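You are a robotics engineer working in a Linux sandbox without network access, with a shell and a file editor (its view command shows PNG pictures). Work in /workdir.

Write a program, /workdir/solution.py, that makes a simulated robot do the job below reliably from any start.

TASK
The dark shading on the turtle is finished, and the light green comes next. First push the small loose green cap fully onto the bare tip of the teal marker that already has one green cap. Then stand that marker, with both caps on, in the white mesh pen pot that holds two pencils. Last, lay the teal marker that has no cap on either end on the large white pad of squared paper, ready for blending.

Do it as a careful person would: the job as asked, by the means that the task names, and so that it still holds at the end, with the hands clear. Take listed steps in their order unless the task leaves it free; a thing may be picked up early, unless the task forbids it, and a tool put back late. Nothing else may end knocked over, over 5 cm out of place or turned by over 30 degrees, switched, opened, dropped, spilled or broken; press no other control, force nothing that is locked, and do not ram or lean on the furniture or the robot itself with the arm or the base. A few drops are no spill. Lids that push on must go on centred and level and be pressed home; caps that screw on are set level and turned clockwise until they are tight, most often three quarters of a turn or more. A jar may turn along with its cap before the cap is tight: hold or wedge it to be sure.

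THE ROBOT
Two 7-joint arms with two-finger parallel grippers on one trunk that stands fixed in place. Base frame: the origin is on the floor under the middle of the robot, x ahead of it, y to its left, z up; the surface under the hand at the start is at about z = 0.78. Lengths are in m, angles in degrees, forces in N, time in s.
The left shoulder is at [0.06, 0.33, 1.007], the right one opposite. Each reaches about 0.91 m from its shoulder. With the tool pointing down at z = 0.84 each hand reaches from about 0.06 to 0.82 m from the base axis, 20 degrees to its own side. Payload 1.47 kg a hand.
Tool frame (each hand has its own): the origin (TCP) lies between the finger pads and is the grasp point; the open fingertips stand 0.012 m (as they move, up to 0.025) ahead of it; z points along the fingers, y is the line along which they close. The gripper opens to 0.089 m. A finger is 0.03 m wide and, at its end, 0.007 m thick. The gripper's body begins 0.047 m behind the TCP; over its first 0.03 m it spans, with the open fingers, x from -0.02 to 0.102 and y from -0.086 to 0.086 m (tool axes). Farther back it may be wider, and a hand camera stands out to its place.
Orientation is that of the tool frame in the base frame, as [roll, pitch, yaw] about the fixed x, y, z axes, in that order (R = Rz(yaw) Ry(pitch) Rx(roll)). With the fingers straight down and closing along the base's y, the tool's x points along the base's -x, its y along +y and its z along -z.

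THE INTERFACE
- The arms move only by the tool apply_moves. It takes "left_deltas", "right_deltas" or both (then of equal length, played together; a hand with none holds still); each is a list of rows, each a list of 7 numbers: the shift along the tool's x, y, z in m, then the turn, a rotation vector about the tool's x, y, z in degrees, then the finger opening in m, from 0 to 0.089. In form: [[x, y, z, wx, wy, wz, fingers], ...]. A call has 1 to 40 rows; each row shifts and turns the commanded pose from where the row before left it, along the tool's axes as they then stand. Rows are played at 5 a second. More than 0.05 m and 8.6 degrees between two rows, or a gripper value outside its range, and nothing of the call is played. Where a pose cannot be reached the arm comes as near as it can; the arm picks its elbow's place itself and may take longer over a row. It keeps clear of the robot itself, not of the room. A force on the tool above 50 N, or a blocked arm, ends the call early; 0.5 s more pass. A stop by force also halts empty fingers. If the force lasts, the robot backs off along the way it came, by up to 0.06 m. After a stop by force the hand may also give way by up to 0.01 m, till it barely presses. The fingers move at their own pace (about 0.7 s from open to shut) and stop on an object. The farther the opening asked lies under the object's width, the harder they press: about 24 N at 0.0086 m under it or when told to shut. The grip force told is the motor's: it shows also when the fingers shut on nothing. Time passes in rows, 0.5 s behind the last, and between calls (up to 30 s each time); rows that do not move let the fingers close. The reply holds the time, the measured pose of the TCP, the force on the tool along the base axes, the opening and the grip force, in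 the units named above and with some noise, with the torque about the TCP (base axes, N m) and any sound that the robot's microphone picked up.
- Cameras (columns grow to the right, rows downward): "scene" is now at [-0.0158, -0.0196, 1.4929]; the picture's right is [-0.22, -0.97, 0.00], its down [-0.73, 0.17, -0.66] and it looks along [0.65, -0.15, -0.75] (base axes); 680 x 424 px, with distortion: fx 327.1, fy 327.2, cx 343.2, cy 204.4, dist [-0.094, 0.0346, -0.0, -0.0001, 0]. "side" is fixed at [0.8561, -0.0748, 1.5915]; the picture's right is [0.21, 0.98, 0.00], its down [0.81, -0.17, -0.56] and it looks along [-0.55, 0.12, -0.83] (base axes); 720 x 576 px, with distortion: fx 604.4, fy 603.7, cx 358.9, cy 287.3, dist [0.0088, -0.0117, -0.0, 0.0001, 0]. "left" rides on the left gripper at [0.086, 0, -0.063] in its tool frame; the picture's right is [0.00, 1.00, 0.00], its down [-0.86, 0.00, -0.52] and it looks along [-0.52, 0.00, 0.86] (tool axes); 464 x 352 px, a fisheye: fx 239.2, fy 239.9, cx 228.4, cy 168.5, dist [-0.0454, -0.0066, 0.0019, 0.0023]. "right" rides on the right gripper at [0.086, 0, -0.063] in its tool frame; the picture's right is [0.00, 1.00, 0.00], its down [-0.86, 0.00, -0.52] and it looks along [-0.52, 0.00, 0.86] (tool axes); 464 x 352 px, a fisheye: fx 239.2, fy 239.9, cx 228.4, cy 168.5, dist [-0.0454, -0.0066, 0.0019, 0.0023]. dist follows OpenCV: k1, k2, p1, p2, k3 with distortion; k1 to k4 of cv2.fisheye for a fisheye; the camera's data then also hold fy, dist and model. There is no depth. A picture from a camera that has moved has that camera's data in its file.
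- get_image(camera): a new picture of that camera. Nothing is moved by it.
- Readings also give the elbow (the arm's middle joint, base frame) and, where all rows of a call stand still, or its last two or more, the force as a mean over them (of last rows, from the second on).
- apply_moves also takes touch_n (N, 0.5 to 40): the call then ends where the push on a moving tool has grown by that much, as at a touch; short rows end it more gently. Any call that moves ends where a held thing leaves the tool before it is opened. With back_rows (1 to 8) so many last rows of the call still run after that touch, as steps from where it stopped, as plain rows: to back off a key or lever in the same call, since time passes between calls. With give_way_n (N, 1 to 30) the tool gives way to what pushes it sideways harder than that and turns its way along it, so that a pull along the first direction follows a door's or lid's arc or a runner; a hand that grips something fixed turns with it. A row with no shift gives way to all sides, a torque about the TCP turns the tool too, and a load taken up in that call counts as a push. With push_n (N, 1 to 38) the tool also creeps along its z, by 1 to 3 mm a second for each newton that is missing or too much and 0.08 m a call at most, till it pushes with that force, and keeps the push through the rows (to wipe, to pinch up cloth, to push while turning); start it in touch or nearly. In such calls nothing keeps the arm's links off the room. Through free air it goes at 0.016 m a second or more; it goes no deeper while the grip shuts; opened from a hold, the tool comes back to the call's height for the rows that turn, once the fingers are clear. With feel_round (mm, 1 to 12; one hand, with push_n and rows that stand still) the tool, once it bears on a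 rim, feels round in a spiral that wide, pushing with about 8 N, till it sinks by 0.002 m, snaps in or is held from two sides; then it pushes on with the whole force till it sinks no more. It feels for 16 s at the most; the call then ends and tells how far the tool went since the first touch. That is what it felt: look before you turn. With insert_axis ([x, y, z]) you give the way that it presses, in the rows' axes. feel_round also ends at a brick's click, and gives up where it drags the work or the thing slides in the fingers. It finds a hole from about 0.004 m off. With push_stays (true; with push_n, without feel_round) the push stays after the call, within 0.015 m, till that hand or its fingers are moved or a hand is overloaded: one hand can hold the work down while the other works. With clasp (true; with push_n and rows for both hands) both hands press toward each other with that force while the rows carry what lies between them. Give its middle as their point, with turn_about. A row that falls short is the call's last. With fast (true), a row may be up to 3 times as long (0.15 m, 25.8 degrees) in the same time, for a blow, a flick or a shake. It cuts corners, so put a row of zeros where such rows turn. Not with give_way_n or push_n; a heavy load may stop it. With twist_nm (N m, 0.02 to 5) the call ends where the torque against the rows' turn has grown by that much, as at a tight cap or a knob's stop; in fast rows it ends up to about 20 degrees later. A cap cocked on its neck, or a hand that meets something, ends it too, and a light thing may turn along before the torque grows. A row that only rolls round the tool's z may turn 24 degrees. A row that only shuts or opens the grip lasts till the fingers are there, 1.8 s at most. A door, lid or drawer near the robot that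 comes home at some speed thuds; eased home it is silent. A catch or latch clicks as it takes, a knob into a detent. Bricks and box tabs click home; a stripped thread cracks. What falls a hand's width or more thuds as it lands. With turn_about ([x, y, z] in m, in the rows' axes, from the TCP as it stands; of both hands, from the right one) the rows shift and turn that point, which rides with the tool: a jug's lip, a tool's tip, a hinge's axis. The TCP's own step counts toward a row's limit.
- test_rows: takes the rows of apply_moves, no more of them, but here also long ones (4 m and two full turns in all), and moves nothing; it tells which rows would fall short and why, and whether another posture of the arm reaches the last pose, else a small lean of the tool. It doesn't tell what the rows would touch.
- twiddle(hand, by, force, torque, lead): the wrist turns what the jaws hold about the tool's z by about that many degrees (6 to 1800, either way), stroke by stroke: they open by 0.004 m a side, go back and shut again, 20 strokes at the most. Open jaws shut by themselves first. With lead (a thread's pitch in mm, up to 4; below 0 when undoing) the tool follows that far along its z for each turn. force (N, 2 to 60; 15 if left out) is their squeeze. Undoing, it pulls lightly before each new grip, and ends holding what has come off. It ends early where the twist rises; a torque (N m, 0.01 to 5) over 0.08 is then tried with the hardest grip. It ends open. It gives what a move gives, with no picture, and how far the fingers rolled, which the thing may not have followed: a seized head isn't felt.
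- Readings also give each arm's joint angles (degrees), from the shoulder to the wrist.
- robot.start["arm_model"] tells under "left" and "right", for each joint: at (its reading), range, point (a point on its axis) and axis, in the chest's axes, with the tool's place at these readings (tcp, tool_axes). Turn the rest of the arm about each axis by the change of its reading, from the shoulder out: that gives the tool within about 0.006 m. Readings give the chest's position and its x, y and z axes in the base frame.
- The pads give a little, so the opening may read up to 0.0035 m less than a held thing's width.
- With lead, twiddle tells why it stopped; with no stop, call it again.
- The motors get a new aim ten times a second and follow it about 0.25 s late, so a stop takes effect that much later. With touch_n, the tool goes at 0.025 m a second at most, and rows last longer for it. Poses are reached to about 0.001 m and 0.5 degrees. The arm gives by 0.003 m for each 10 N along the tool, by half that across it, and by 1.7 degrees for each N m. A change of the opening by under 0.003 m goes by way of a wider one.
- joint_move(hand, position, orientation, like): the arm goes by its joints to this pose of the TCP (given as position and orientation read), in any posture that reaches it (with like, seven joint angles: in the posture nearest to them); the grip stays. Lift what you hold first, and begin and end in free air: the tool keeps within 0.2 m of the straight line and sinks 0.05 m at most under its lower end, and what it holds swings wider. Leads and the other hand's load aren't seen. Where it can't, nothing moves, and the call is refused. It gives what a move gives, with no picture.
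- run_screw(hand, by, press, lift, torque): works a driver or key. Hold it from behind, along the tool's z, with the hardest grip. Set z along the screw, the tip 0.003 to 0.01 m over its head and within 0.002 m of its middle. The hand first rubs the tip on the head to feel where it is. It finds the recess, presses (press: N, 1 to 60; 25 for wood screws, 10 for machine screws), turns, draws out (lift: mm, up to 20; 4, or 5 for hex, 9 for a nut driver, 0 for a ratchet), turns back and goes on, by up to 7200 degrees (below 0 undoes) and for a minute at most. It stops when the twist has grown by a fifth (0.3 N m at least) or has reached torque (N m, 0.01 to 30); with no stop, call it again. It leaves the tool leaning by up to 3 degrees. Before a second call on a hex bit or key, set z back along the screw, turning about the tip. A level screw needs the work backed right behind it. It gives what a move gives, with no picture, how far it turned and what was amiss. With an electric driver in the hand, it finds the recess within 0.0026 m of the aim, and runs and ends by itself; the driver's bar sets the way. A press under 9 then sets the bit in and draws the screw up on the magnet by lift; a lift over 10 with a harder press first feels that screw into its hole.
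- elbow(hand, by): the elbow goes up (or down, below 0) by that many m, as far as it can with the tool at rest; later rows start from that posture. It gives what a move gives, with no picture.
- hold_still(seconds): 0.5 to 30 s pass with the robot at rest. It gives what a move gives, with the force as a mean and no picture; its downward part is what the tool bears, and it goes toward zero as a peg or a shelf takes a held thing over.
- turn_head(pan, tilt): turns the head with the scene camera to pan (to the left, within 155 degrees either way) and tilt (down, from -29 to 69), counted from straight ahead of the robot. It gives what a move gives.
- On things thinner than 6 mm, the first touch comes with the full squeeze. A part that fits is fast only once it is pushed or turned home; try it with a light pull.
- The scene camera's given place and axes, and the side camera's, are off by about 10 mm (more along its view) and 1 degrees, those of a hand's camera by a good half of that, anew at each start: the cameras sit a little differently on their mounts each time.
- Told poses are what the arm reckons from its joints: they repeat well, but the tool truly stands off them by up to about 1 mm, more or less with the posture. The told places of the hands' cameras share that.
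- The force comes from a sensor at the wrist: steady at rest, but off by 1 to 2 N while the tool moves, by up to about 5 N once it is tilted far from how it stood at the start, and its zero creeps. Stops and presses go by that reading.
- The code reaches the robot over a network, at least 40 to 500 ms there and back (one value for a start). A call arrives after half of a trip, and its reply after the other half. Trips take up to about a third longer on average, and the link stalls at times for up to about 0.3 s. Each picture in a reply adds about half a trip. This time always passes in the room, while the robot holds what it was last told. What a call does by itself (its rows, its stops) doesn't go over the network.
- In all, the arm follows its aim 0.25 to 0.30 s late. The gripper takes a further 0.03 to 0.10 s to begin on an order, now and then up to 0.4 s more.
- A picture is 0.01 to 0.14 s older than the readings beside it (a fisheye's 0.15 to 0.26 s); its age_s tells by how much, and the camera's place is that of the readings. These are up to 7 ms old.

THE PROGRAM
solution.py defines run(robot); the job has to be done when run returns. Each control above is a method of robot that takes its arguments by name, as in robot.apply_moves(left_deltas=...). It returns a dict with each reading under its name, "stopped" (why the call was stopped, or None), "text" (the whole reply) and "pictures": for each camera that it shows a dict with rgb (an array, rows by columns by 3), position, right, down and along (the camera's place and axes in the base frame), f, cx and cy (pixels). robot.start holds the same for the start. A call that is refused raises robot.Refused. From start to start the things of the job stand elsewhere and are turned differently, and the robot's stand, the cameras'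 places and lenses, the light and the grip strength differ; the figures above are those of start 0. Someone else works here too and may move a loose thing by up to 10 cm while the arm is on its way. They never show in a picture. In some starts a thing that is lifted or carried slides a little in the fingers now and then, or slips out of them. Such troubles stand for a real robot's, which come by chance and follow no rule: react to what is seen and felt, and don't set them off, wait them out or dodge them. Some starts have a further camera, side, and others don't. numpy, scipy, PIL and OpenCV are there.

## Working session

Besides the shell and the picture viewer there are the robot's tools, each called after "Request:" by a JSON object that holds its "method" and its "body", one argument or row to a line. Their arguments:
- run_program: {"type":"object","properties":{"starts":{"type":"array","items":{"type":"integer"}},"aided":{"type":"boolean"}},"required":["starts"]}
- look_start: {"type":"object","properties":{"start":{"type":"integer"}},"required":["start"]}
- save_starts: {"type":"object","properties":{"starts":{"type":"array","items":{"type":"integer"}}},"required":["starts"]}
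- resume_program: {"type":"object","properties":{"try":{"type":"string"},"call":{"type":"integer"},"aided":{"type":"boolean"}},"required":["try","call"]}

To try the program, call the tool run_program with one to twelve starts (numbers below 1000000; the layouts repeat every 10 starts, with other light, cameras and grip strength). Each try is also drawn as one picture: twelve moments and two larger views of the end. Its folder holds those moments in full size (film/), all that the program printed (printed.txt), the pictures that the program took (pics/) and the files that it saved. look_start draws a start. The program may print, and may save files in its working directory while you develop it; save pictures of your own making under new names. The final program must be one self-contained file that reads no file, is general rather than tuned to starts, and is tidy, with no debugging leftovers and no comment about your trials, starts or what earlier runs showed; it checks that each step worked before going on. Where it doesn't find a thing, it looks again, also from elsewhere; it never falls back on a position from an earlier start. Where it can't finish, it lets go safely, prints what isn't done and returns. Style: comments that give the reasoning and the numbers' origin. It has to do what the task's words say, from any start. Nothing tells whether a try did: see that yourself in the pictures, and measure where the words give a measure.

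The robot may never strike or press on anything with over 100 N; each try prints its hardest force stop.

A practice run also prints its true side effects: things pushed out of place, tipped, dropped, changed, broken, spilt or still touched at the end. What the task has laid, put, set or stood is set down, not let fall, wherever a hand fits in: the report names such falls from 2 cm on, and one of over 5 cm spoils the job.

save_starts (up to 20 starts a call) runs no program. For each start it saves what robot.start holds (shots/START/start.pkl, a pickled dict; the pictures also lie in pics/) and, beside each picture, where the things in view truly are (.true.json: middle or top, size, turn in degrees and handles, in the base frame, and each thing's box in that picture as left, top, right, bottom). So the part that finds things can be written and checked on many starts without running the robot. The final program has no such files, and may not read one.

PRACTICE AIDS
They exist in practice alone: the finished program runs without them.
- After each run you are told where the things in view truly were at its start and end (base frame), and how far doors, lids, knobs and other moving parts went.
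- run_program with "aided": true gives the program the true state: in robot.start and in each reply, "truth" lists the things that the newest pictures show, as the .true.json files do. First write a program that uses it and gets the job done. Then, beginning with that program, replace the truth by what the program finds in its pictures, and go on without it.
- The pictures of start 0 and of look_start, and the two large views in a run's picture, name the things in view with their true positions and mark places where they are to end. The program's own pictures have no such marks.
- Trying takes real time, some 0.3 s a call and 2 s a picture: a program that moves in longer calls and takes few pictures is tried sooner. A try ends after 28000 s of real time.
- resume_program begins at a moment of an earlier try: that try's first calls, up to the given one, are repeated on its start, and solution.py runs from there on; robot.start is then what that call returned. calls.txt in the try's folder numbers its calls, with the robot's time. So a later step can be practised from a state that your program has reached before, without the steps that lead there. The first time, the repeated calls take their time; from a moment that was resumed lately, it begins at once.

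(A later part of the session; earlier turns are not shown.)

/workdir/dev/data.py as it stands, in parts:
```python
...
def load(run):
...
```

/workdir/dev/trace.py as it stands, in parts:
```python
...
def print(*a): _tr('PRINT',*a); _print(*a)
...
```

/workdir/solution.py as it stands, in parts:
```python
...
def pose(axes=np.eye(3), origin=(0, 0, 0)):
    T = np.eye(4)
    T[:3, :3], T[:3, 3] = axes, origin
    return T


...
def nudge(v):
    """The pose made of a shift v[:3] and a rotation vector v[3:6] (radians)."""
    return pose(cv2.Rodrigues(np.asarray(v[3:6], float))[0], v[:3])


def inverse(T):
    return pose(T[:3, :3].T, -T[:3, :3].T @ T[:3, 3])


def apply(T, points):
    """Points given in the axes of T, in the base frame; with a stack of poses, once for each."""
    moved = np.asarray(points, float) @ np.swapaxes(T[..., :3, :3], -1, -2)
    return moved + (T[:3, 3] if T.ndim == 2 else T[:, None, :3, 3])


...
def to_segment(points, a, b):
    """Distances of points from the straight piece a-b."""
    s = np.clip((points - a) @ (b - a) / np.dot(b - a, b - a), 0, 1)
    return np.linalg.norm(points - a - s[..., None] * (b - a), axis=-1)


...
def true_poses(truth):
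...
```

```bash
cd /workdir; cat src/f_find.py; cat dev/trace.py
```

```text
# ---------------------------------------------------------------- keeping track of the things

class Missing(Mishap):
    """A thing wasn't found anywhere on the table."""


def centred(hold):
    """A pen's pose in the tool's axes once the flat pads have squared it up and centred it."""
    T = frame(hold[:3, 3] * [1, 0, 1], hold[:3, 2] * [1, 0, 1], EY)
    return max((T @ turn(EZ, roll) for roll in (0, 90, 180, 270)), key=lambda T: T[:3, 1] @ hold[:3, 1])


class Finder:
    """Finds the things with the robot's cameras. The head's camera places them only to about 0.03 m
    and gives clues; what counts is what a hand's camera sees from near by."""

    def __init__(self, rig):
        self.rig = rig
        self.viewpoints = []  # where a camera has stood in the present search

    def get_ready(self):
        """Takes first clues, and calibrates both hand cameras."""
        rig = self.rig
        rig.call("turn_head", pan=0, tilt=50)
        view = self.overview()
        for thing in rig.things:
            thing.clue = next(iter(self.likenesses(thing, view)), None)
        # Views of one stretch of table from places and angles far apart: (x, y, height, yaw, lean).
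        spots = [(0.40, 0.40, 0.24, 60, (10, -15)), (0.42, 0.20, 0.24, 130, (20, 20)),
                 (0.56, 0.24, 0.22, 90, (-20, 10)), (0.52, 0.34, 0.22, 30, (-15, -10))]
        # A good calibration has 400 or more patches that agree; with far fewer, other wood is tried.
        for back in (0, 0.05):
            groups = [[] for _ in rig.hands]
            for x, y, height, yaw, (forward, outward) in spots:
                goals = {hand: downward([x - back, hand.side * y, rig.table + height], hand.side * yaw, (forward, hand.side * outward))
                         for hand in rig.hands}
                rig.move({hand: rig.route(hand, goal)[0] for hand, goal in goals.items()})
                for hand, group in zip(rig.hands, groups):
                    group.append(rig.look(hand))
            mounts, table, agreed = calibrate(groups, rig.table)
            if agreed.min() > 100:
                break
        rig.table = table
        for hand, mount, group in zip(rig.hands, mounts, groups):
            hand.mount, hand.tint = mount, wood_tint(group, table)

    def overview(self):
        """The head camera's view, with the arms out of it."""
        for hand in self.rig.hands:
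            self.rig.withdraw(hand)
        view = View(self.rig.robot.get_image(camera="scene")["pictures"]["scene"])
        view.tint = wood_tint([view], self.rig.table)
        return view

    def likenesses(self, thing, view):
        """The places where a view has something like the thing, the likeliest first."""
        return [apply(T, thing.middle) for fit, _, T in locate(thing, view, self.rig.table) if fit > 0.5 * thing.sure][:4]

    def mistaken(self, pen, T, fit, view):
        """Whether what fits a pen at pose T is rather one of the other pens, or a part of it."""
        for rival in self.rig.things:
            if isinstance(rival, Pen) and rival is not pen and not self.rig.hand_with(rival):
                for other_fit, _, R in locate(rival, view, self.rig.table, apply(T, pen.middle), 0.08)[:1]:
                    overlap = gaps(move_balls([T], pen.own_balls()), move_balls(R, rival.own_balls()))[0] < -HALF
                    if overlap and other_fit / rival.sure > fit / pen.sure:
                        return True
        return False

    def sight(self, thing, view, near=None):
        """Looks for a thing in a view, near a point or else near where it was; tells whether it is there."""
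        was = None if thing.pose is None else apply(thing.pose, thing.middle)
        for fit, support, T in locate(thing, view, self.rig.table, was if near is None else near):
            if fit < 0.7 * thing.sure or fit + support < thing.sure:
                continue
            anew = was is None or np.linalg.norm(apply(T, thing.middle) - was) > 0.012
            if anew and isinstance(thing, Pen) and self.mistaken(thing, T, fit, view):
                continue
            thing.pose, thing.views = T, ([] if anew else thing.views[-2:]) + [view]
            thing.study(view)
            return True
        return False

    def find_again(self, thing, hand):
        """Checks from where a hand is that a thing hasn't gone; someone else works here too."""
        view = self.rig.look(hand)
        if not self.sight(thing, view):
            thing.lose()
        # The pot is the one tall thing that the hands work round, so any good view of it is used.
        for pot in self.rig.things:
            if isinstance(pot, Pot) and pot is not thing and pot.pose is not None and view.shows(apply(pot.pose, pot.middle)):
                self.sight(pot, view)
        return thing.pose is not None

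    def still_there(self, pen, hand):
        """Whether a pen is where it was, now that the open fingers are round it and hide much of it."""
        view = self.rig.look(hand)
        T, = fit_outlines([(pen, shift(apply(pen.pose, pen.middle)), [0.002, 0.002, 0.001, 0.01, 0.01, 0.03])], [view], 10)
        return pen.score(T[None], view, alone=False)[0] > 0.4

    def look_over(self, point):
        """A view down on a point of the table from a side not yet tried, or None if no hand gets there."""
        rig, options = self.rig, []
        target = np.array([*point[:2], rig.table])
        for hand in rig.hands:
            hand.opening = hand.opening if hand.load else OPEN
            outward = unit(target[:2] - hand.chain.points[0, :2])
            leans = np.repeat([0, 15, 30], 12)
            poses = np.array([downward(target, 30 * i, outward * lean) for i, lean in enumerate(leans)])
            poses[:, 2, 3] += rig.table + TALL + 0.01 - lowest(move_balls(poses, hand.own_balls()))
            # The middle of what the fingers leave of the picture is 18 degrees off the tool's z, seen from the camera's place.
            cameras, rays = apply(poses, [[0.086, 0, -0.063]])[:, 0], poses[:, :3, :3] @ unit([-0.325, 0, 1])
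            distances = (rig.table - cameras[:, 2]) / rays[:, 2]
            moves = target - cameras - rays * distances[:, None]
            poses[:, :3, 3] += moves
            # A hand with a load had better keep still, but on its own side it would be in the other's way.
            in_the_way = bool(rig.other(hand).load) and target[1] * hand.side < -0.2
            cost = rig.effort(hand, poses) + 15 * distances + 3 * bool(hand.load) + 20 * in_the_way
            for seen in self.viewpoints:
                cost += 3 * np.exp(-np.sum((cameras + moves - seen) ** 2, 1) / 0.08 ** 2)
            options.append((cost.min(), hand, poses[cost.argmin()]))
        cost, hand, goal = min(options, key=lambda option: option[0])
        if np.isinf(cost):
            return None
        rig.go(hand, goal)
        view = rig.look(hand)
        self.viewpoints.append(view.pose[:3, 3])
        return view

    def clues(self, thing):
        """Places to look at: where it was, what the head's camera suggests, then all the table in reach."""
        if thing.clue is not None:
            yield thing.clue
        yield from self.likenesses(thing, self.overview())
        for i, x in enumerate((0.5, 0.3, 0.7)):
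            yield from (np.array([x, y, self.rig.table]) for y in np.linspace(0.45, -0.45, 6) * (-1) ** i)

    def need(self, thing):
        """Searches for a thing unless its place is known."""
        if thing.pose is not None:
            return
        self.viewpoints = []
        for point in self.clues(thing):
            # What shows only at the edge of a picture, or not in all its details, is looked at again.
            confirmed = False
            for _ in range(3):
                view = self.look_over(point)
                if view and self.sight(thing, view, point):
                    looked_at, point = point, apply(thing.pose, thing.middle)
                    confirmed = np.linalg.norm((point - looked_at)[:2]) < 0.06
                if thing.pose is None or confirmed and thing.clear:
                    break
            if confirmed:
                return
            thing.pose, thing.views = None, []
        raise Missing(f"{thing.name} is nowhere to be seen")

    def measure_holds(self, hands, cameras=None):
        """Measures how these hands hold their loads, which can slide and swivel between the pads.
        Tells whether the pictures showed that."""
        views = [self.rig.look(hand, loads=True) for hand in cameras or hands]
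        pads = [hand.pose @ shift(EZ * 0.015) for hand in hands]
        play = [0.003, 0.0007, 0.003, 0.005, 0.06, 0.005]

        def score(pen, poses):
            """Seen end on, a barrel is dark or grey with gloss, so the better view counts most."""
            scores = [pen.score(poses, view, alone=False) for view in views]
            return 0.7 * np.max(scores, 0) + 0.3 * np.mean(scores, 0)

        # Slides of a few mm and degrees are within the fit's reach; a right fit scores over 0.45, in glare over 0.25.
        # Larger slides are searched for only if need be, and that has to end in a clear fit: by sliding glossy
        # parts out of sight, a search can gain 0.1 or more for nothing.
        least, holds = 0.25, None
        for search in (False, True):
            for hand, axes in zip(hands, pads):
                pen = hand.load
                pen.pose = hand.pose @ centred(hand.hold)
                if search:
                    pivot = apply(inverse(pen.pose), axes[:3, 3])
                    pen.pose = climb(functools.partial(score, pen), pen.pose, pivot, axes[:3, 1], 0.016, 30, 13)[1]
            poses = fit_outlines([(hand.load, axes, play) for hand, axes in zip(hands, pads)], views, 8 if search else 25)
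            fit = min(score(hand.load, T[None])[0] for hand, T in zip(hands, poses))
            if fit > least:
                holds = [inverse(hand.pose) @ T for hand, T in zip(hands, poses)]
            if fit > 0.45:
                break
            least = max(0.45, fit + 0.1)
        for hand, hold in zip(hands, holds or [hand.hold for hand in hands]):
            hand.load.pose, hand.hold = hand.pose @ hold, hold
        return holds is not None

    def check_holds(self, hands):
        if not self.measure_holds(hands):
            raise Mishap("the pictures don't show how the fingers hold their load")

    def stands_in(self, marker, pot):
        """Takes fresh looks into the pot for the capped end of a marker that stands on its floor."""
        top = Pen(marker.name, [(-0.025, 0, HALF, HALF, TEAL)] + CAP_PARTS)  # what shows above the rim

        def disc(step, z):
            points = Chart((-0.03, -0.03), (0.03, 0.03), z, step).points.reshape(-1, 3)
            return points[np.linalg.norm(points[:, :2], axis=1) < POT_RADIUS - HALF]

        stands = np.array([frame(foot, rim - foot, EY) for foot in disc(0.015, POT_FLOOR) for rim in disc(0.003, POT_HEIGHT)])
        pot.lose()
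        self.need(pot)
        for again in range(3):
            view = again and self.look_over(pot.pose[:3, 3]) or pot.views[-1]
            poses = pot.pose @ stands @ shift(-EZ * marker.ends[0])
            top.pose = poses[top.score(poses, view, alone=False).argmax()]
            T, = fit_outlines([(top, top.pose, [0.003, 0.003, 0.002, 0.1, 0.1, 0.4])], [view])
            if top.score(T[None], view, alone=False)[0] > 0.45:
                marker.pose = T
                return True
        return False

    def lies_on(self, marker, pad):
        """Takes a fresh look at the pad; tells whether both ends of the marker are over it."""
        pad.lose()
        self.need(pad)
        if not self.sight(marker, pad.views[-1]):
            marker.lose()
            self.need(marker)
        return np.abs(apply(inverse(pad.pose) @ marker.pose, np.outer(marker.ends, EZ))[:, :2]).max() < PAD_SIDE / 2


# development only: a trace of what the program saw, beside the truth where a run is aided
import pickle as _pk, time as _time, traceback as _tb
def tdir(t,off=90):
    e=np.radians(90-t['tilt']); return heading(t['yaw']+off)*np.cos(e)+EZ*np.sin(e)
def true_poses(truth):
    T={}
    for t in truth or []:
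        if 'centre' in t: T.setdefault(t['name'],[]).append(t)
    out={}
    for k,nm in (('M','dark green marker'),('B','light green marker')):
        if nm in T:
            t=T[nm][0]; c=np.array(t['centre']); a=tdir(t)
            if k=='M' and 'dark green fine tip cap' in T and abs(t['tilt']-90)>1: a=unit(c-T['dark green fine tip cap'][0]['centre'])
            if abs(c[2]-0.786)<0.0006: c[2]=0.7865
            out[k]=frame(c+a*0.0298,a,np.cross(EZ,a) if abs(a[2])<0.99 else heading(t['yaw']))
    if 'dark green brush tip cap' in T:
        t=T['dark green brush tip cap'][0]; a=tdir(t); out['C']=frame(np.array(t['centre'])-a*0.0175+EZ*0.0005*(t['tilt']==0),a,heading(t['yaw']) if abs(a[2])>0.9 else np.cross(EZ,a))
    if 'pen pot' in T: out['pot']=shift([*T['pen pot'][0]['centre'][:2],0.78])
    if len(T.get('pencil',[]))==2:
        out['pencils']=[]
        for p in T['pencil']:
            d=tdir(dict(yaw=p['yaw'],tilt=90-p['tilt']),0); c=np.array(p['centre']); out['pencils'].append((c-d*0.086,c+d*0.086))
    if 'grid paper pad' in T: t=T['grid paper pad'][0]; out['pad']=shift([*t['centre'][:2],0.784])@turn(EZ,t['yaw'])
    if 'turtle card strip' in T and 'corners' in T['turtle card strip'][0]:
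        K=np.array(T['turtle card strip'][0]['corners']); e=max((K[1]-K[0],K[2]-K[1]),key=np.linalg.norm); out['card']=frame(K.mean(0),EZ,np.cross(EZ,e))
    return out

class _Log:
    def __init__(s,r):
        s._r=r; s.start=r.start; s.Refused=r.Refused; s.items=[('start',{},r.start)]; s.t=0; s.true=true_poses(r.start.get('truth')); s.known=dict(s.true); s.lines=[]
    def __getattr__(s,n):
        f=getattr(s._r,n)
        def g(**kw):
            rep=f(**kw); s.items.append((n,kw,rep)); s.t=rep.get('time_s',s.t)
            if n=='get_image': s.true=true_poses(rep.get('truth')); s.known.update(s.true)
            elif n!='elbow' and (rep.get('heard') or (rep.get('stopped') and 'touch_n' not in kw) or 'out of reach' in rep.get('text','')):
                tx=rep.get('text',''); _tr('!!',rep.get('heard',''),(rep.get('stopped') or '')[:90] if 'touch_n' not in kw else '',tx[tx.find('out of reach'):].split('\n')[0][:160] if 'out of reach' in tx else '')
            return rep
        return g
_L=None
def _tr(*a): _L.lines.append(f"{len(_L.items)-1} t{_L.t:.0f} "+' '.join(str(x) for x in a))
def _key(th): return 'pot' if isinstance(th,Pot) else 'pad' if isinstance(th,Pad) else 'C' if isinstance(th,Cap) else 'B' if 'without' in th.name else 'M'
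def _mm(v,d=1): return str(np.round(np.asarray(v)*1e3,d).tolist()).replace(' ','')
def _err(th):
    k=_key(th)
    if k not in _L.true or th.pose is None: return ''
    T=_L.true[k]; a=np.degrees(np.arccos(np.clip(T[:3,2]@th.pose[:3,2],-1,1)))
    return f"err{_mm(apply(th.pose,th.middle)-apply(T,th.middle))} {a:.0f}deg"
def _wrap(cls,name,after):
    f=getattr(cls,name)
    def g(self,*a,**k):
        t=_time.process_time()
        try: r=f(self,*a,**k)
        except Mishap as m:
            if cls is not Job: _tr('x',name,m)
            raise
        after(self,r,_time.process_time()-t,*a,**k); return r
    setattr(cls,name,g)
_loc=locate; _last={}
def locate(thing,*a,**k):
    r=_loc(thing,*a,**k); _last[_key(thing)]=[(round(float(x[0]),2),round(float(x[1]),2)) for x in r[:2]]; return r
_wrap(Finder,'sight',lambda s,r,t,th,v,near=None:_tr('sight',_key(th),r,str(_last[_key(th)]).replace(' ',''),_mm(apply(th.pose,th.middle),0) if r else ('TRUE '+_mm(_L.true[_key(th)][:3,3],0) if _key(th) in _L.true else ''),_err(th) if r else '','' if th.clear else 'unclear',f'cpu{t:.1f}' if t>1.5 else ''))
_wrap(Finder,'likenesses',lambda s,r,t,th,v:_tr('clue',_key(th),_last[_key(th)],[_mm(x[:2],0) for x in r[:2]],'true',_mm(apply(_L.known[_key(th)],th.middle)[:2],0) if _key(th) in _L.known else ''))
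_wrap(Finder,'still_there',lambda s,r,t,*a:None if r else _tr('still_there',r))
_wrap(Finder,'stands_in',lambda s,r,t,m,p:_tr('stands_in',r,_err(m)))
_wrap(Finder,'lies_on',lambda s,r,t,m,p:_tr('lies_on',r,_mm(apply(inverse(p.pose)@m.pose,np.outer(m.ends,EZ)),0)))
_wrap(Finder,'get_ready',lambda s,r,t:_tr('ready',round(s.rig.table,4),f'cpu{t:.1f}'))
_ch=Finder.measure_holds
def _check(self,hands,cameras=None):
    old=[h.hold for h in hands]
    ok=_ch(self,hands,cameras)
    if not ok: _tr('x hold'); return ok
    s=''
    for h,o in zip(hands,old):
        D=h.hold@inverse(o); s+=f" {_key(h.load)} slid{_mm(apply(D,EZ*0.015)-EZ*0.015)} {np.degrees(np.arcsin(D[0,2])):.1f}d {_err(h.load)}"
    if len(hands)==2:
        D=inverse(hands[0].load.pose)@hands[1].load.pose; s+=f" | miss{_mm(D[:3,3])} {np.degrees(np.arccos(min(1,D[2,2]))):.1f}d"
    _tr('hold',s); return ok
Finder.measure_holds=_check
def _felt(s,r,t,hand,path,force):
    o=s.other(hand); x=''
    if hand.load and o.load: x='gap '+_mm((inverse(o.load.pose)@hand.load.pose)[:3,3])
    _tr('feel',hand.name,force,r,'left',_mm(difference(hand.pose,path[-1])[0]),x,_L.items[-1][2].get(hand.name+'_ft_force'))
_wrap(Rig,'feel',_felt)
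_wrap(Rig,'set_fingers',lambda s,r,t,hand,o:_tr('fingers',hand.name,o,hand.width))
_wrap(Rig,'withdraw',lambda s,r,t,hand:_tr('withdraw',hand.name))
_wrap(Rig,'untangle',lambda s,r,t,hand:_tr('untangle',hand.name))
_wrap(Job,'meeting',lambda s,r,t,h,c:_tr('meeting',h.name,r and (_mm(r[0][:3,3],0),np.round(r[0][:3,2],2).tolist()),f'cpu{t:.1f}'))
_print=print
def print(*a): _tr('PRINT',*a); _print(*a)
_run=run
def run(robot):
    global _L
    _L=_Log(robot)
    try: _run(_L)
    except BaseException: _tr(_tb.format_exc()); raise
    finally:
        open('trace.txt','w').write('\n'.join(_L.lines)+'\n'); _pk.dump(_L.items,open('log.pkl','wb'))
```

```bash
cd /workdir; cat > dev/t56.py <<'E'
import pickle,sys,numpy as np
L=pickle.load(open(f'/workdir/runs/{sys.argv[1]}/log.pkl','rb'))
a,b=int(sys.argv[2]),int(sys.argv[3])
for i,(n,kw,r) in enumerate(L):
    if not a<=i<=b: continue
    s=f"{i} {n} t{r.get('time_s',0):.0f} "
    for h in('left','right'):
        if h+'_position' in r and (h+'_deltas' in kw or kw.get('hand')==h): s+=f"{h} {r[h+'_position']} {r[h+'_orientation']} F{r[h+'_ft_force']} "
    if n=='get_image':
        s+=kw['camera']+' '
        for t in r.get('truth',[]):
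            if t['name'] in('pencil','pen pot'): s+=f" {t['name']} {np.round(t['centre'],3).tolist()} y{t.get('yaw')} t{t.get('tilt')};"
    s+=str(r.get('heard',''))+' '+str(r.get('stopped') or '')[:60]
    print(s)
E
python dev/t56.py 027_start76 95 120; cat dev/pics.py; cat runs/027_start76/printed.txt
```

```text
95 apply_moves t224 left [0.3302, -0.021, 0.8405] [-180.0, -45.2, -0.3] F[0.4, 0.5, -0.3]  
96 apply_moves t232 left [0.4249, -0.3371, 1.0501] [179.9, 44.9, 65.8] F[0.3, 0.2, 0.6]  
97 elbow t233 left [0.4251, -0.3372, 1.0504] [179.8, 44.8, 65.7] F[0.2, 0.0, 0.1]  
import pickle,sys,cv2,numpy as np
# usage: pics.py out scale cols run:i,i,... ...
out,sc,cols=sys.argv[1],float(sys.argv[2]),int(sys.argv[3]); ims=[]
for a in sys.argv[4:]:
    run,idx=a.split(':'); L=pickle.load(open(f'/workdir/runs/{run}/log.pkl','rb'))
    P=[i for i,x in enumerate(L) if x[0]=='get_image']
    for i in idx.split(','):
        i=P[int(i[1:])] if i[0]=='p' else int(i)
        (cam,p),=L[i][2]['pictures'].items()
        im=cv2.resize(np.ascontiguousarray(np.asarray(p['rgb'])[...,::-1]),None,fx=sc,fy=sc,interpolation=cv2.INTER_CUBIC if sc>1 else cv2.INTER_AREA)
        cv2.putText(im,f'{run} {i} {cam}',(4,14),0,0.45,(0,255,255),1); ims.append(im)
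H=max(i.shape[0] for i in ims);W=max(i.shape[1] for i in ims)
M=np.zeros((H*((len(ims)+cols-1)//cols),W*cols,3),np.uint8)
for k,i in enumerate(ims): M[k//cols*H:k//cols*H+i.shape[0],k%cols*W:k%cols*W+i.shape[1]]=i
cv2.imwrite(out,M)
While capping the marker: the loose cap slipped out of the fingers.
The job is done.Traceback (most recent call last):
  File "/workdir/dev/t56.py", line 12, in <module>
    if t['name'] in('pencil','pen pot'): s+=f" {t['name']} {np.round(t['centre'],3).tolist()} y{t.get('yaw')} t{t.get('tilt')};"
                                                                     ~^^^^^^^^^^
KeyError: 'centre'
```

View /workdir/runs/027_start76/film.png

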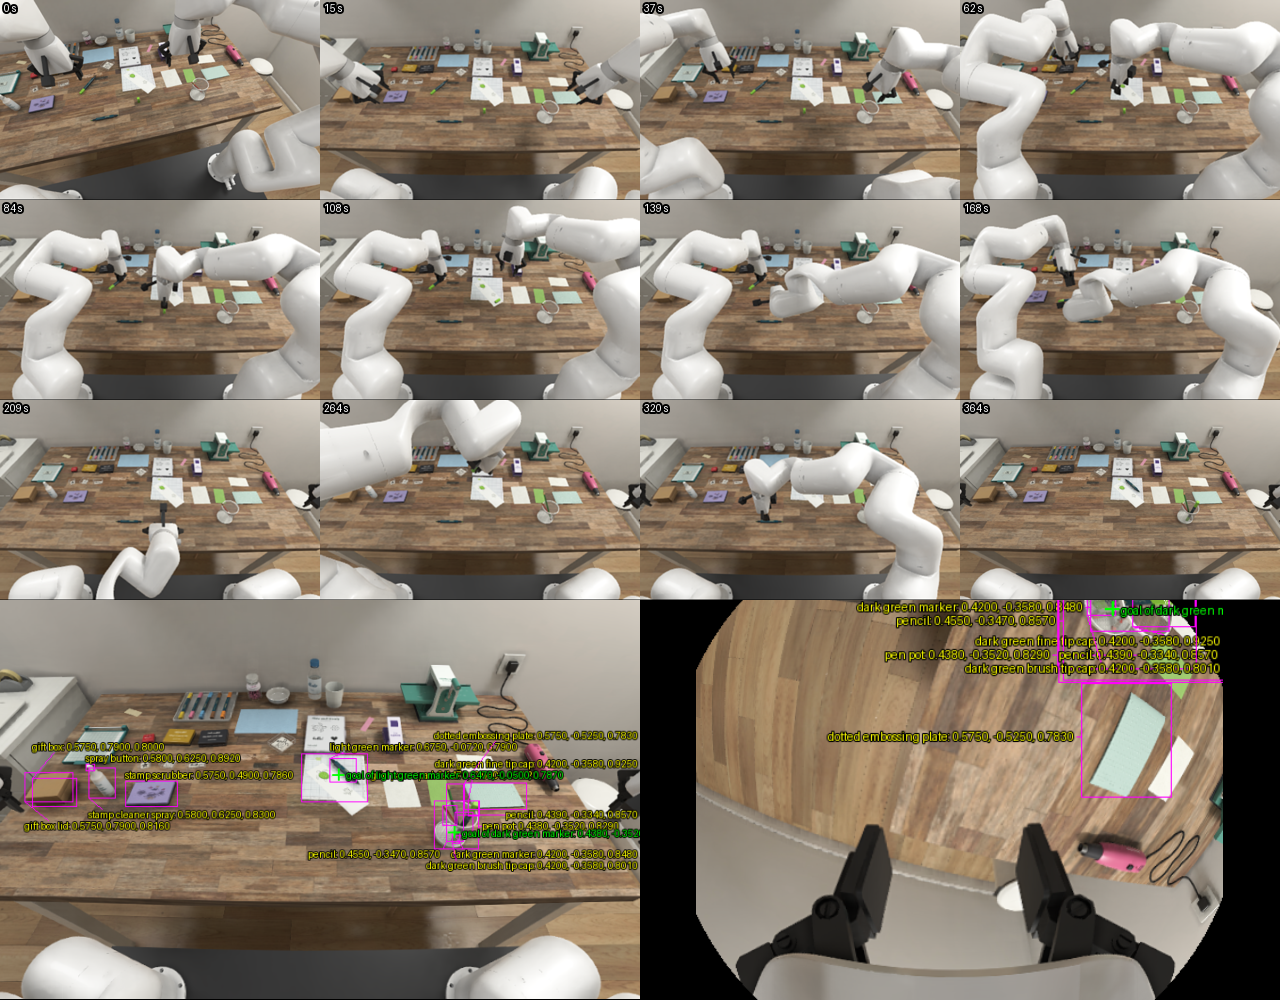

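```bash
cd /workdir; sed -i "s/if t\['name'\] in('pencil','pen pot'):/if t['name'] in('pencil','pen pot') and 'centre' in t:/" dev/t56.py; python dev/t56.py 027_start76 95 120 | cut -c1-260; python dev/pics.py v/a.png 1 3 027_start76:98,99,102,104,108,116
```

```text
95 apply_moves t224 left [0.3302, -0.021, 0.8405] [-180.0, -45.2, -0.3] F[0.4, 0.5, -0.3]  
96 apply_moves t232 left [0.4249, -0.3371, 1.0501] [179.9, 44.9, 65.8] F[0.3, 0.2, 0.6]  
97 elbow t233 left [0.4251, -0.3372, 1.0504] [179.8, 44.8, 65.7] F[0.2, 0.0, 0.1]  
98 get_image t0 left  pencil [0.427, -0.336, 0.857] y109.0 t56; pencil [0.437, -0.333, 0.857] y110.0 t56; pen pot [0.438, -0.35, 0.829] y109.0 t0; 
99 get_image t0 left  pencil [0.427, -0.336, 0.857] y109.0 t56; pencil [0.437, -0.333, 0.857] y110.0 t56; pen pot [0.438, -0.35, 0.829] y109.0 t0; 
100 apply_moves t241 left [0.4902, 0.4197, 1.1106] [179.9, -0.2, 150.2] F[0.1, 0.0, 0.0]  
101 apply_moves t244 right [0.4374, -0.3476, 0.9905] [-179.9, -0.2, 119.8] F[-0.3, -0.1, -0.1]  
102 get_image t0 right  pencil [0.439, -0.334, 0.857] y108.0 t64; pencil [0.455, -0.347, 0.857] y44.0 t119; pen pot [0.438, -0.352, 0.829] y108.0 t0; 
103 apply_moves t249 right [0.4419, -0.3524, 0.9897] [179.9, 0.0, 0.1] F[0.0, -0.1, 0.1]  
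104 get_image t0 right  pencil [0.455, -0.347, 0.857] y44.0 t119; pencil [0.439, -0.334, 0.857] y108.0 t64; pen pot [0.438, -0.352, 0.829] y108.0 t0; 
105 apply_moves t255 right [0.3, -0.5799, 1.0504] [179.9, -0.2, 110.1] F[-0.1, -0.1, 0.0]  
106 apply_moves t264 left [0.4412, 0.0032, 1.1219] [-152.0, -9.7, -45.3] F[-0.3, 0.7, -0.1]  
107 apply_moves t272 left [0.4002, -0.3488, 1.0511] [179.8, 44.0, 152.7] F[0.2, 0.7, -0.1]  
108 get_image t0 left  pencil [0.439, -0.334, 0.857] y108.0 t64; pencil [0.455, -0.347, 0.857] y44.0 t119; pen pot [0.438, -0.352, 0.829] y108.0 t0; 
109 apply_moves t274 left [0.4001, -0.35, 1.0498] [179.8, 44.0, 152.7] F[0.3, 0.7, -0.1]  
110 apply_moves t283 left [0.3998, -0.3493, 0.9704] [179.3, 44.6, 152.7] F[0.1, 0.4, 0.0]  
111 apply_moves t287 left [0.3996, -0.3491, 0.9396] [179.3, 44.7, 152.7] F[0.4, 0.9, 0.8]  stopped in row 18 (left hand): the force on the tool changed
112 apply_moves t289 left [0.3996, -0.3489, 0.9396] [179.7, 44.7, 152.9] F[0.3, 0.6, 0.2]  
113 apply_moves t291 left [0.3553, -0.3266, 0.9893] [179.7, 44.7, 152.9] F[0.2, 0.8, 0.0]  
114 apply_moves t299 left [0.2997, 0.5799, 1.0499] [-179.8, 0.2, -109.8] F[0.1, 0.4, 0.2]  
115 apply_moves t302 right [0.4364, -0.3499, 0.9905] [-179.8, 0.2, 119.8] F[-0.1, -0.1, 0.0]  
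116 get_image t0 right  pencil [0.439, -0.334, 0.857] y108.0 t64; pencil [0.455, -0.347, 0.857] y44.0 t119; pen pot [0.438, -0.352, 0.829] y108.0 t0; 
117 apply_moves t307 right [0.4407, -0.3517, 0.9902] [-179.8, -0.2, 0.2] F[-0.3, -0.2, 0.1]  
118 get_image t0 right  pencil [0.455, -0.347, 0.857] y44.0 t119; pencil [0.439, -0.334, 0.857] y108.0 t64; pen pot [0.438, -0.352, 0.829] y108.0 t0; 
119 apply_moves t312 right [0.5972, -0.0551, 0.9924] [179.2, -14.8, 30.0] F[-0.3, 0.0, 0.4]  
120 get_image t0 right  pencil [0.439, -0.334, 0.857] y108.0 t64; pencil [0.455, -0.347, 0.857] y44.0 t119; 
```

View /workdir/v/a.png

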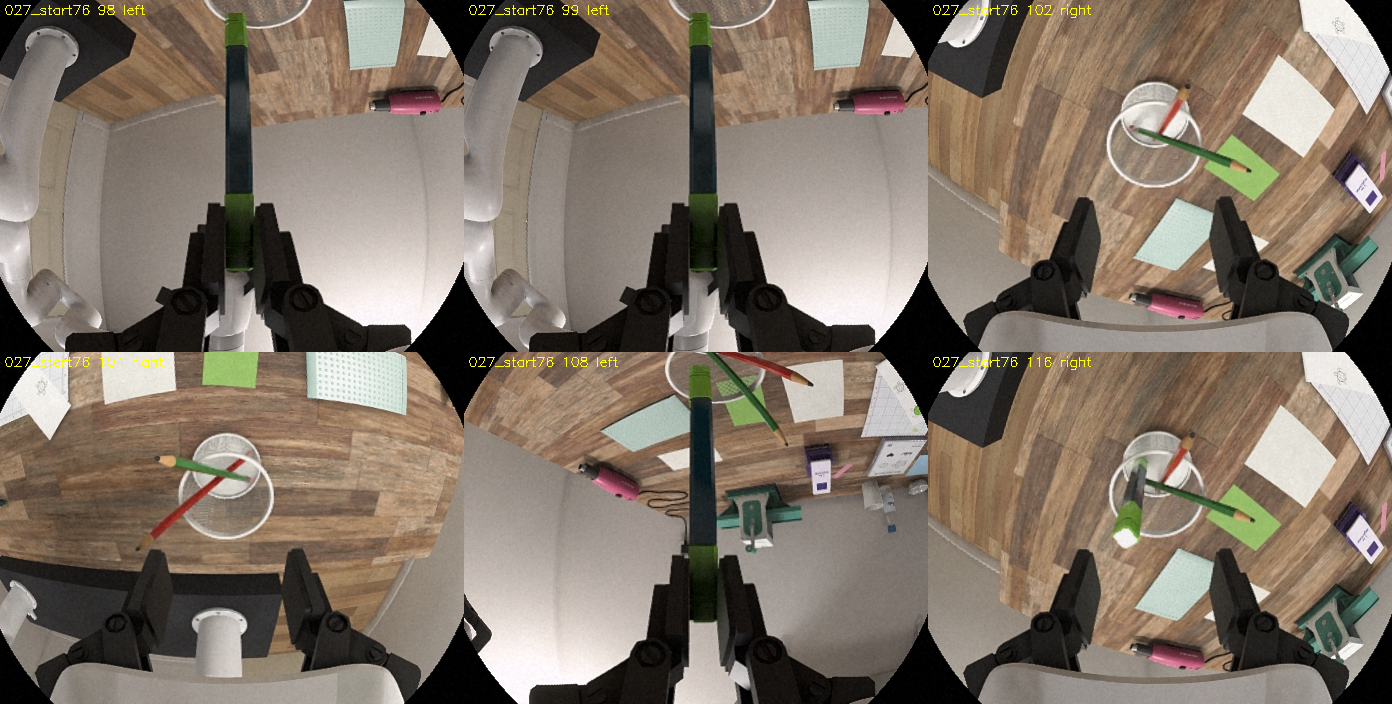

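```bash
cd /workdir; sed -n 1,75p src/c_things.py; cat dev/replay.py; ls src
```

```text
# ---------------------------------------------------------------- the things and how they look
# Sizes were measured in calibrated close-up pictures. A marker's z axis points to its brush tip
# from the shoulder of its barrel. A cap's points from its mouth to its closed end, so a cap that
# is fully on has the same pose as its marker.

HALF = 0.0066  # barrel and caps are rounded squares, twice this across
CAP_LENGTH, BARREL_LENGTH, TIP_LENGTH = 0.035, 0.089, 0.029
POT_RADIUS, POT_HEIGHT, POT_FLOOR = 0.0395, 0.0973, 0.004  # to the middle of the rim's 4 mm wire
PENCIL_LENGTH, PENCIL_RADIUS = 0.172, 0.004
PAD_SIDE, PAD_HEIGHT = 0.188, 0.004
CARD_LENGTH, CARD_WIDTH, TURTLE = 0.208, 0.066, 0.06  # the green shell is this far from the card's middle
WORK_AREA = (0.2, -0.6), (0.84, 0.6)  # from the table's front edge to the end of the arms' reach

# Parts of a pen-like thing: (from z, to z, half width there, half width here, colour).
CAP_PARTS = [(0, CAP_LENGTH, HALF, HALF, GREEN)]
BARREL = [(-BARREL_LENGTH, 0, HALF, HALF, TEAL)]
BRUSH_END = [(0, 0.012, 0.0047, 0.0047, TEAL), (0.012, 0.019, 0.0047, 0.0027, TEAL), (0.019, TIP_LENGTH, 0.0027, 0.0006, GREEN)]
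FINE_END = [(-0.115, -0.108, 0.001, 0.0025, GREEN), (-0.108, -0.103, 0.0025, 0.0047, TEAL), (-0.103, -BARREL_LENGTH, 0.0047, 0.0047, TEAL)]
FINE_CAP = [(-BARREL_LENGTH - CAP_LENGTH, -BARREL_LENGTH, HALF, HALF, GREEN)]


def on_section(direction, half):
    """Points of a pen's section |x|^p + |y|^p = half^p: a rounded square (p = 4), but round (p = 2) toward the tips."""
    p = np.where(half < HALF, 2, 4)
    return direction * half / np.sum(np.abs(direction) ** p, -1, keepdims=True) ** (1 / p)


def spots_of(colour, view, z, step, spread=2):
    """The points of a level grid over the work area where the picture has this colour within spread steps."""
    points = Chart(*WORK_AREA, z, step).points
    return points[ndimage.maximum_filter(view.sample(points, view.colours)[..., colour], spread) > 0.4]


def mean_in_sight(values, shown, least=1):
    """The mean of the values in sight along the last axis; thinned with zeros if fewer than least are."""
    return np.sum(values * shown, -1) / np.maximum(np.sum(shown, -1), least)


class Thing:
    """Something of the job. Each kind offers guesses(), a stack of poses at which a picture might show
    it, which are good to play degrees; score(), how well the picture bears each out, from 0 to about 1, where
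    sure is above what anything else on the table reaches; and study(), to take in the details."""
    middle = np.zeros(3)

    def __init__(self, name):
        self.name = name
        self.pose = None  # while its place isn't known
        self.last = None  # its pose before that, unless it fell
        self.clue = None  # where its middle was last, or where the head's camera saw it
        self.views = []  # the last pictures that showed it, since it was last touched
        self.clear = True  # whether these showed its details

    def own_balls(self):
        """Balls that cover what of it stands in a hand's way, in its own axes."""
        return np.zeros((0, 4))

    def balls(self):
        """The same in the base frame. While its place is in doubt, the hands keep off where it was."""
        T = self.last if self.pose is None else self.pose
        return np.zeros((0, 4)) if T is None else move_balls(T, self.own_balls())

    def lose(self):
        if self.pose is not None:
            self.pose, self.last, self.clue, self.views = None, self.pose, apply(self.pose, self.middle), []


class Pen(Thing):
    """A marker."""
    play, sure = 4, 0.45

    def __init__(self, name, parts):
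        super().__init__(name)
        self.parts = parts
"""Offline replay of a logged run with the version that made it; records every view with context.
usage: replay.py VERSION RUN...   -> dev/rec/RUN.pkl"""
import sys,pickle,importlib.util,os,copy,numpy as np
ver=sys.argv[1]
spec=importlib.util.spec_from_file_location('solution',f'/workdir/dev/sol_{ver}.py'); S=importlib.util.module_from_spec(spec); sys.modules['solution']=S; spec.loader.exec_module(S)
class End(BaseException): pass
class Fake:
    class Refused(Exception): pass
    def __init__(s,L): s.L=L; s.i=0; s.start=L[0][2]
    def __getattr__(s,n):
        def g(**kw):
            s.i+=1
            if s.i>=len(s.L) or s.L[s.i][0]!=n: raise End()
            return s.L[s.i][2]
        return g
os.makedirs('/workdir/dev/rec',exist_ok=True)
S._print=lambda *a:None
look=S.Rig.look
for run in sys.argv[2:]:
    L=pickle.load(open(f'/workdir/runs/{run}/log.pkl','rb')); F=Fake(L); S._L=S._Log(F); rec=[]
    def look2(s,hand,loads=False):
        v=look(s,hand,loads)
        if hand.tint is not None:
            rec.append(dict(i=F.i,hand=hand.name,pic=L[F.i][2]['pictures'][hand.name],mount=hand.mount,tint=hand.tint,screens=v.screens,loads=loads,table=s.table,truth=L[F.i][2].get('truth'),true=dict(S._L.true),known=dict(S._L.known),
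              hands={h.name:dict(pose=h.pose,joints=h.joints,load=h.load and S._key(h.load),hold=h.hold,parts=h.load and h.load.parts) for h in s.hands},caller=sys._getframe(1).f_code.co_name,
              things={S._key(t):t.pose for t in s.things}))
        return v
    S.Rig.look=look2
    try: S._run(S._L)
    except End: pass
    print(run,F.i,len(L),len(rec)); pickle.dump(rec,open(f'/workdir/dev/rec/{run}.pkl','wb'))
a_geom.py
b_cam.py
c_things.py
d_see.py
e_arm.py
f_find.py
g_job.py
```

```bash
cd /workdir; cat > dev/t57.py <<'E'
import pickle,sys,numpy as np
sys.path.insert(0,'/workdir')
from solution import *
L=pickle.load(open(f'/workdir/runs/027_start76/log.pkl','rb'))
r=L[97][2]
T=pose(Rotation.from_euler('xyz',r['left_orientation'],degrees=True).as_matrix(),r['left_position'])
tp=true_poses(L[98][2]['truth'])
M=tp['M']; hold=inverse(T)@M
print(np.round(hold,3)); print([np.round(p,3) for p in tp['pencils']])
ends=np.array([[0,0,0.035],[0,0,-0.125]])
print(r['left_joint angles'])
for row in L[100][1]['left_deltas']:
    T=T@nudge([*row[:3],*np.radians(row[3:6])])
    E=apply(T@hold,ends); pts=np.linspace(*E,30)
    print(np.round(T[:3,3],3),np.round(E,3).tolist(),[round(to_segment(pts,*p).min(),3) for p in tp['pencils']])
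print(L[100][2]['text'])
E
python dev/t57.py
```

```text
Traceback (most recent call last):
  File "/workdir/dev/t57.py", line 9, in <module>
    print(np.round(hold,3)); print([np.round(p,3) for p in tp['pencils']])
    ~~~~~^^^^^^^^^^^^^^^^^^
  File "/workdir/solution.py", line 1820, in print
    def print(*a): _tr('PRINT',*a); _print(*a)
                   ~~~^^^^^^^^^^^^
  File "/workdir/solution.py", line 1771, in _tr
    def _tr(*a): _L.lines.append(f"{len(_L.items)-1} t{_L.t:.0f} "+' '.join(str(x) for x in a))
                 ^^^^^^^^
AttributeError: 'NoneType' object has no attribute 'lines'
```

```bash
cd /workdir; sed -i 's/^from solution import \*/from solution import *\nfrom builtins import print/' dev/t57.py; python dev/t57.py
```

```text
[[-0.004  0.71   0.705  0.07 ]
 [-1.    -0.003 -0.002 -0.   ]
 [ 0.    -0.705  0.71   0.101]
 [ 0.     0.     0.     1.   ]]
[array([[ 0.443, -0.381,  0.786],
       [ 0.411, -0.291,  0.928]]), array([[ 0.453, -0.378,  0.786],
       [ 0.421, -0.288,  0.928]])]
[38.2, 48.5, 27.9, 51.1, 20.1, 61.3, 112.7]
[ 0.428 -0.308  1.054] [[0.422, -0.322, 0.897], [0.419, -0.328, 1.057]] [np.float64(0.01), np.float64(0.014)]
[ 0.43  -0.279  1.058] [[0.427, -0.287, 0.901], [0.423, -0.3, 1.06]] [np.float64(0.015), np.float64(0.006)]
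[ 0.433 -0.25   1.062] [[0.432, -0.251, 0.904], [0.426, -0.271, 1.063]] [np.float64(0.041), np.float64(0.035)]
[ 0.436 -0.221  1.066] [[0.436, -0.216, 0.908], [0.429, -0.242, 1.066]] [np.float64(0.075), np.float64(0.069)]
[ 0.438 -0.192  1.07 ] [[0.44, -0.18, 0.912], [0.433, -0.213, 1.069]] [np.float64(0.108), np.float64(0.104)]
[ 0.441 -0.162  1.074] [[0.443, -0.145, 0.917], [0.437, -0.184, 1.072]] [np.float64(0.142), np.float64(0.138)]
[ 0.443 -0.133  1.077] [[0.446, -0.109, 0.922], [0.44, -0.155, 1.075]] [np.float64(0.175), np.float64(0.171)]
[ 0.446 -0.104  1.081] [[0.448, -0.074, 0.927], [0.444, -0.126, 1.078]] [np.float64(0.207), np.float64(0.203)]
[ 0.449 -0.075  1.085] [[0.449, -0.039, 0.932], [0.448, -0.097, 1.081]] [np.float64(0.239), np.float64(0.235)]
[ 0.451 -0.046  1.089] [[0.45, -0.005, 0.937], [0.452, -0.067, 1.084]] [np.float64(0.269), np.float64(0.266)]
[ 0.454 -0.017  1.093] [[0.45, 0.03, 0.942], [0.455, -0.038, 1.087]] [np.float64(0.299), np.float64(0.295)]
[0.457 0.012 1.097] [[0.449, 0.063, 0.948], [0.459, -0.009, 1.09]] [np.float64(0.328), np.float64(0.324)]
[0.459 0.041 1.101] [[0.448, 0.096, 0.953], [0.463, 0.021, 1.093]] [np.float64(0.356), np.float64(0.353)]
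[0.462 0.071 1.105] [[0.447, 0.129, 0.959], [0.467, 0.05, 1.097]] [np.float64(0.384), np.float64(0.381)]
[0.464 0.1   1.108] [[0.445, 0.161, 0.965], [0.471, 0.08, 1.1]] [np.float64(0.413), np.float64(0.409)]
[0.467 0.129 1.112] [[0.442, 0.193, 0.97], [0.474, 0.11, 1.103]] [np.float64(0.442), np.float64(0.438)]
[0.47  0.158 1.116] [[0.439, 0.223, 0.976], [0.478, 0.14, 1.107]] [np.float64(0.471), np.float64(0.467)]
[0.472 0.187 1.12 ] [[0.436, 0.253, 0.981], [0.482, 0.17, 1.11]] [np.float64(0.5), np.float64(0.496)]
[0.475 0.216 1.124] [[0.433, 0.283, 0.987], [0.485, 0.2, 1.113]] [np.float64(0.529), np.float64(0.526)]
[0.478 0.245 1.128] [[0.43, 0.311, 0.993], [0.489, 0.23, 1.117]] [np.float64(0.559), np.float64(0.555)]
[0.48  0.274 1.132] [[0.426, 0.339, 0.998], [0.493, 0.26, 1.12]] [np.float64(0.589), np.float64(0.585)]
[0.483 0.304 1.135] [[0.423, 0.366, 1.004], [0.496, 0.29, 1.124]] [np.float64(0.618), np.float64(0.615)]
[0.485 0.333 1.139] [[0.42, 0.392, 1.009], [0.499, 0.32, 1.127]] [np.float64(0.648), np.float64(0.645)]
[0.488 0.362 1.143] [[0.416, 0.418, 1.014], [0.503, 0.35, 1.131]] [np.float64(0.678), np.float64(0.675)]
[0.491 0.391 1.147] [[0.414, 0.443, 1.02], [0.506, 0.381, 1.135]] [np.float64(0.708), np.float64(0.705)]
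[0.493 0.42  1.151] [[0.411, 0.467, 1.025], [0.509, 0.411, 1.138]] [np.float64(0.739), np.float64(0.735)]
[0.493 0.42  1.13 ] [[0.411, 0.467, 1.004], [0.509, 0.411, 1.118]] [np.float64(0.733), np.float64(0.729)]
[0.493 0.42  1.11 ] [[0.411, 0.467, 0.984], [0.509, 0.411, 1.097]] [np.float64(0.728), np.float64(0.724)]
[0.493 0.42  1.11 ] [[0.411, 0.467, 0.984], [0.509, 0.411, 1.097]] [np.float64(0.728), np.float64(0.724)]
[0.493 0.42  1.11 ] [[0.411, 0.467, 0.984], [0.509, 0.411, 1.097]] [np.float64(0.728), np.float64(0.724)]
time_s: 241.1
left_position: [0.4902, 0.4197, 1.1106]
left_orientation: [179.9, -0.2, 150.2]
left_ft_force: [0.1, 0.0, 0.0]
left_mean force: [0.45, 0.2, -0.28]
left_torque: [-0.02, 0.02, 0.01]
left_gripper_width: 0.0132
left_grasp_force: 27.7
left_joint angles: [-5.9, -7.0, -5.3, 100.9, -0.9, 86.1, 139.1]
left_elbow: [0.076, 0.3372, 1.304]
right_position: [0.3, -0.58, 1.05]
right_orientation: [179.9, 0.1, 110.1]
right_ft_force: [-0.2, -0.2, 0.1]
right_mean force: [-0.15, -0.19, 0.08]
right_torque: [0.04, -0.04, 0.01]
right_gripper_width: 0.0601
right_grasp_force: 0.1
right_joint angles: [17.2, -42.2, -45.3, 126.3, -28.6, 86.5, -127.8]
right_elbow: [-0.0912, -0.416, 1.249]
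left joints allow a turn about the tool's z of: [310.0, -30.0]
chest position: [0.0002, -0.0001, 1.0068]
chest axes: [[1.0, 0.0, 0.0], [0.0, 1.0, 0.0], [0.0, 0.0, 1.0]]
head pan, tilt: [-0.1, 50.0]
```

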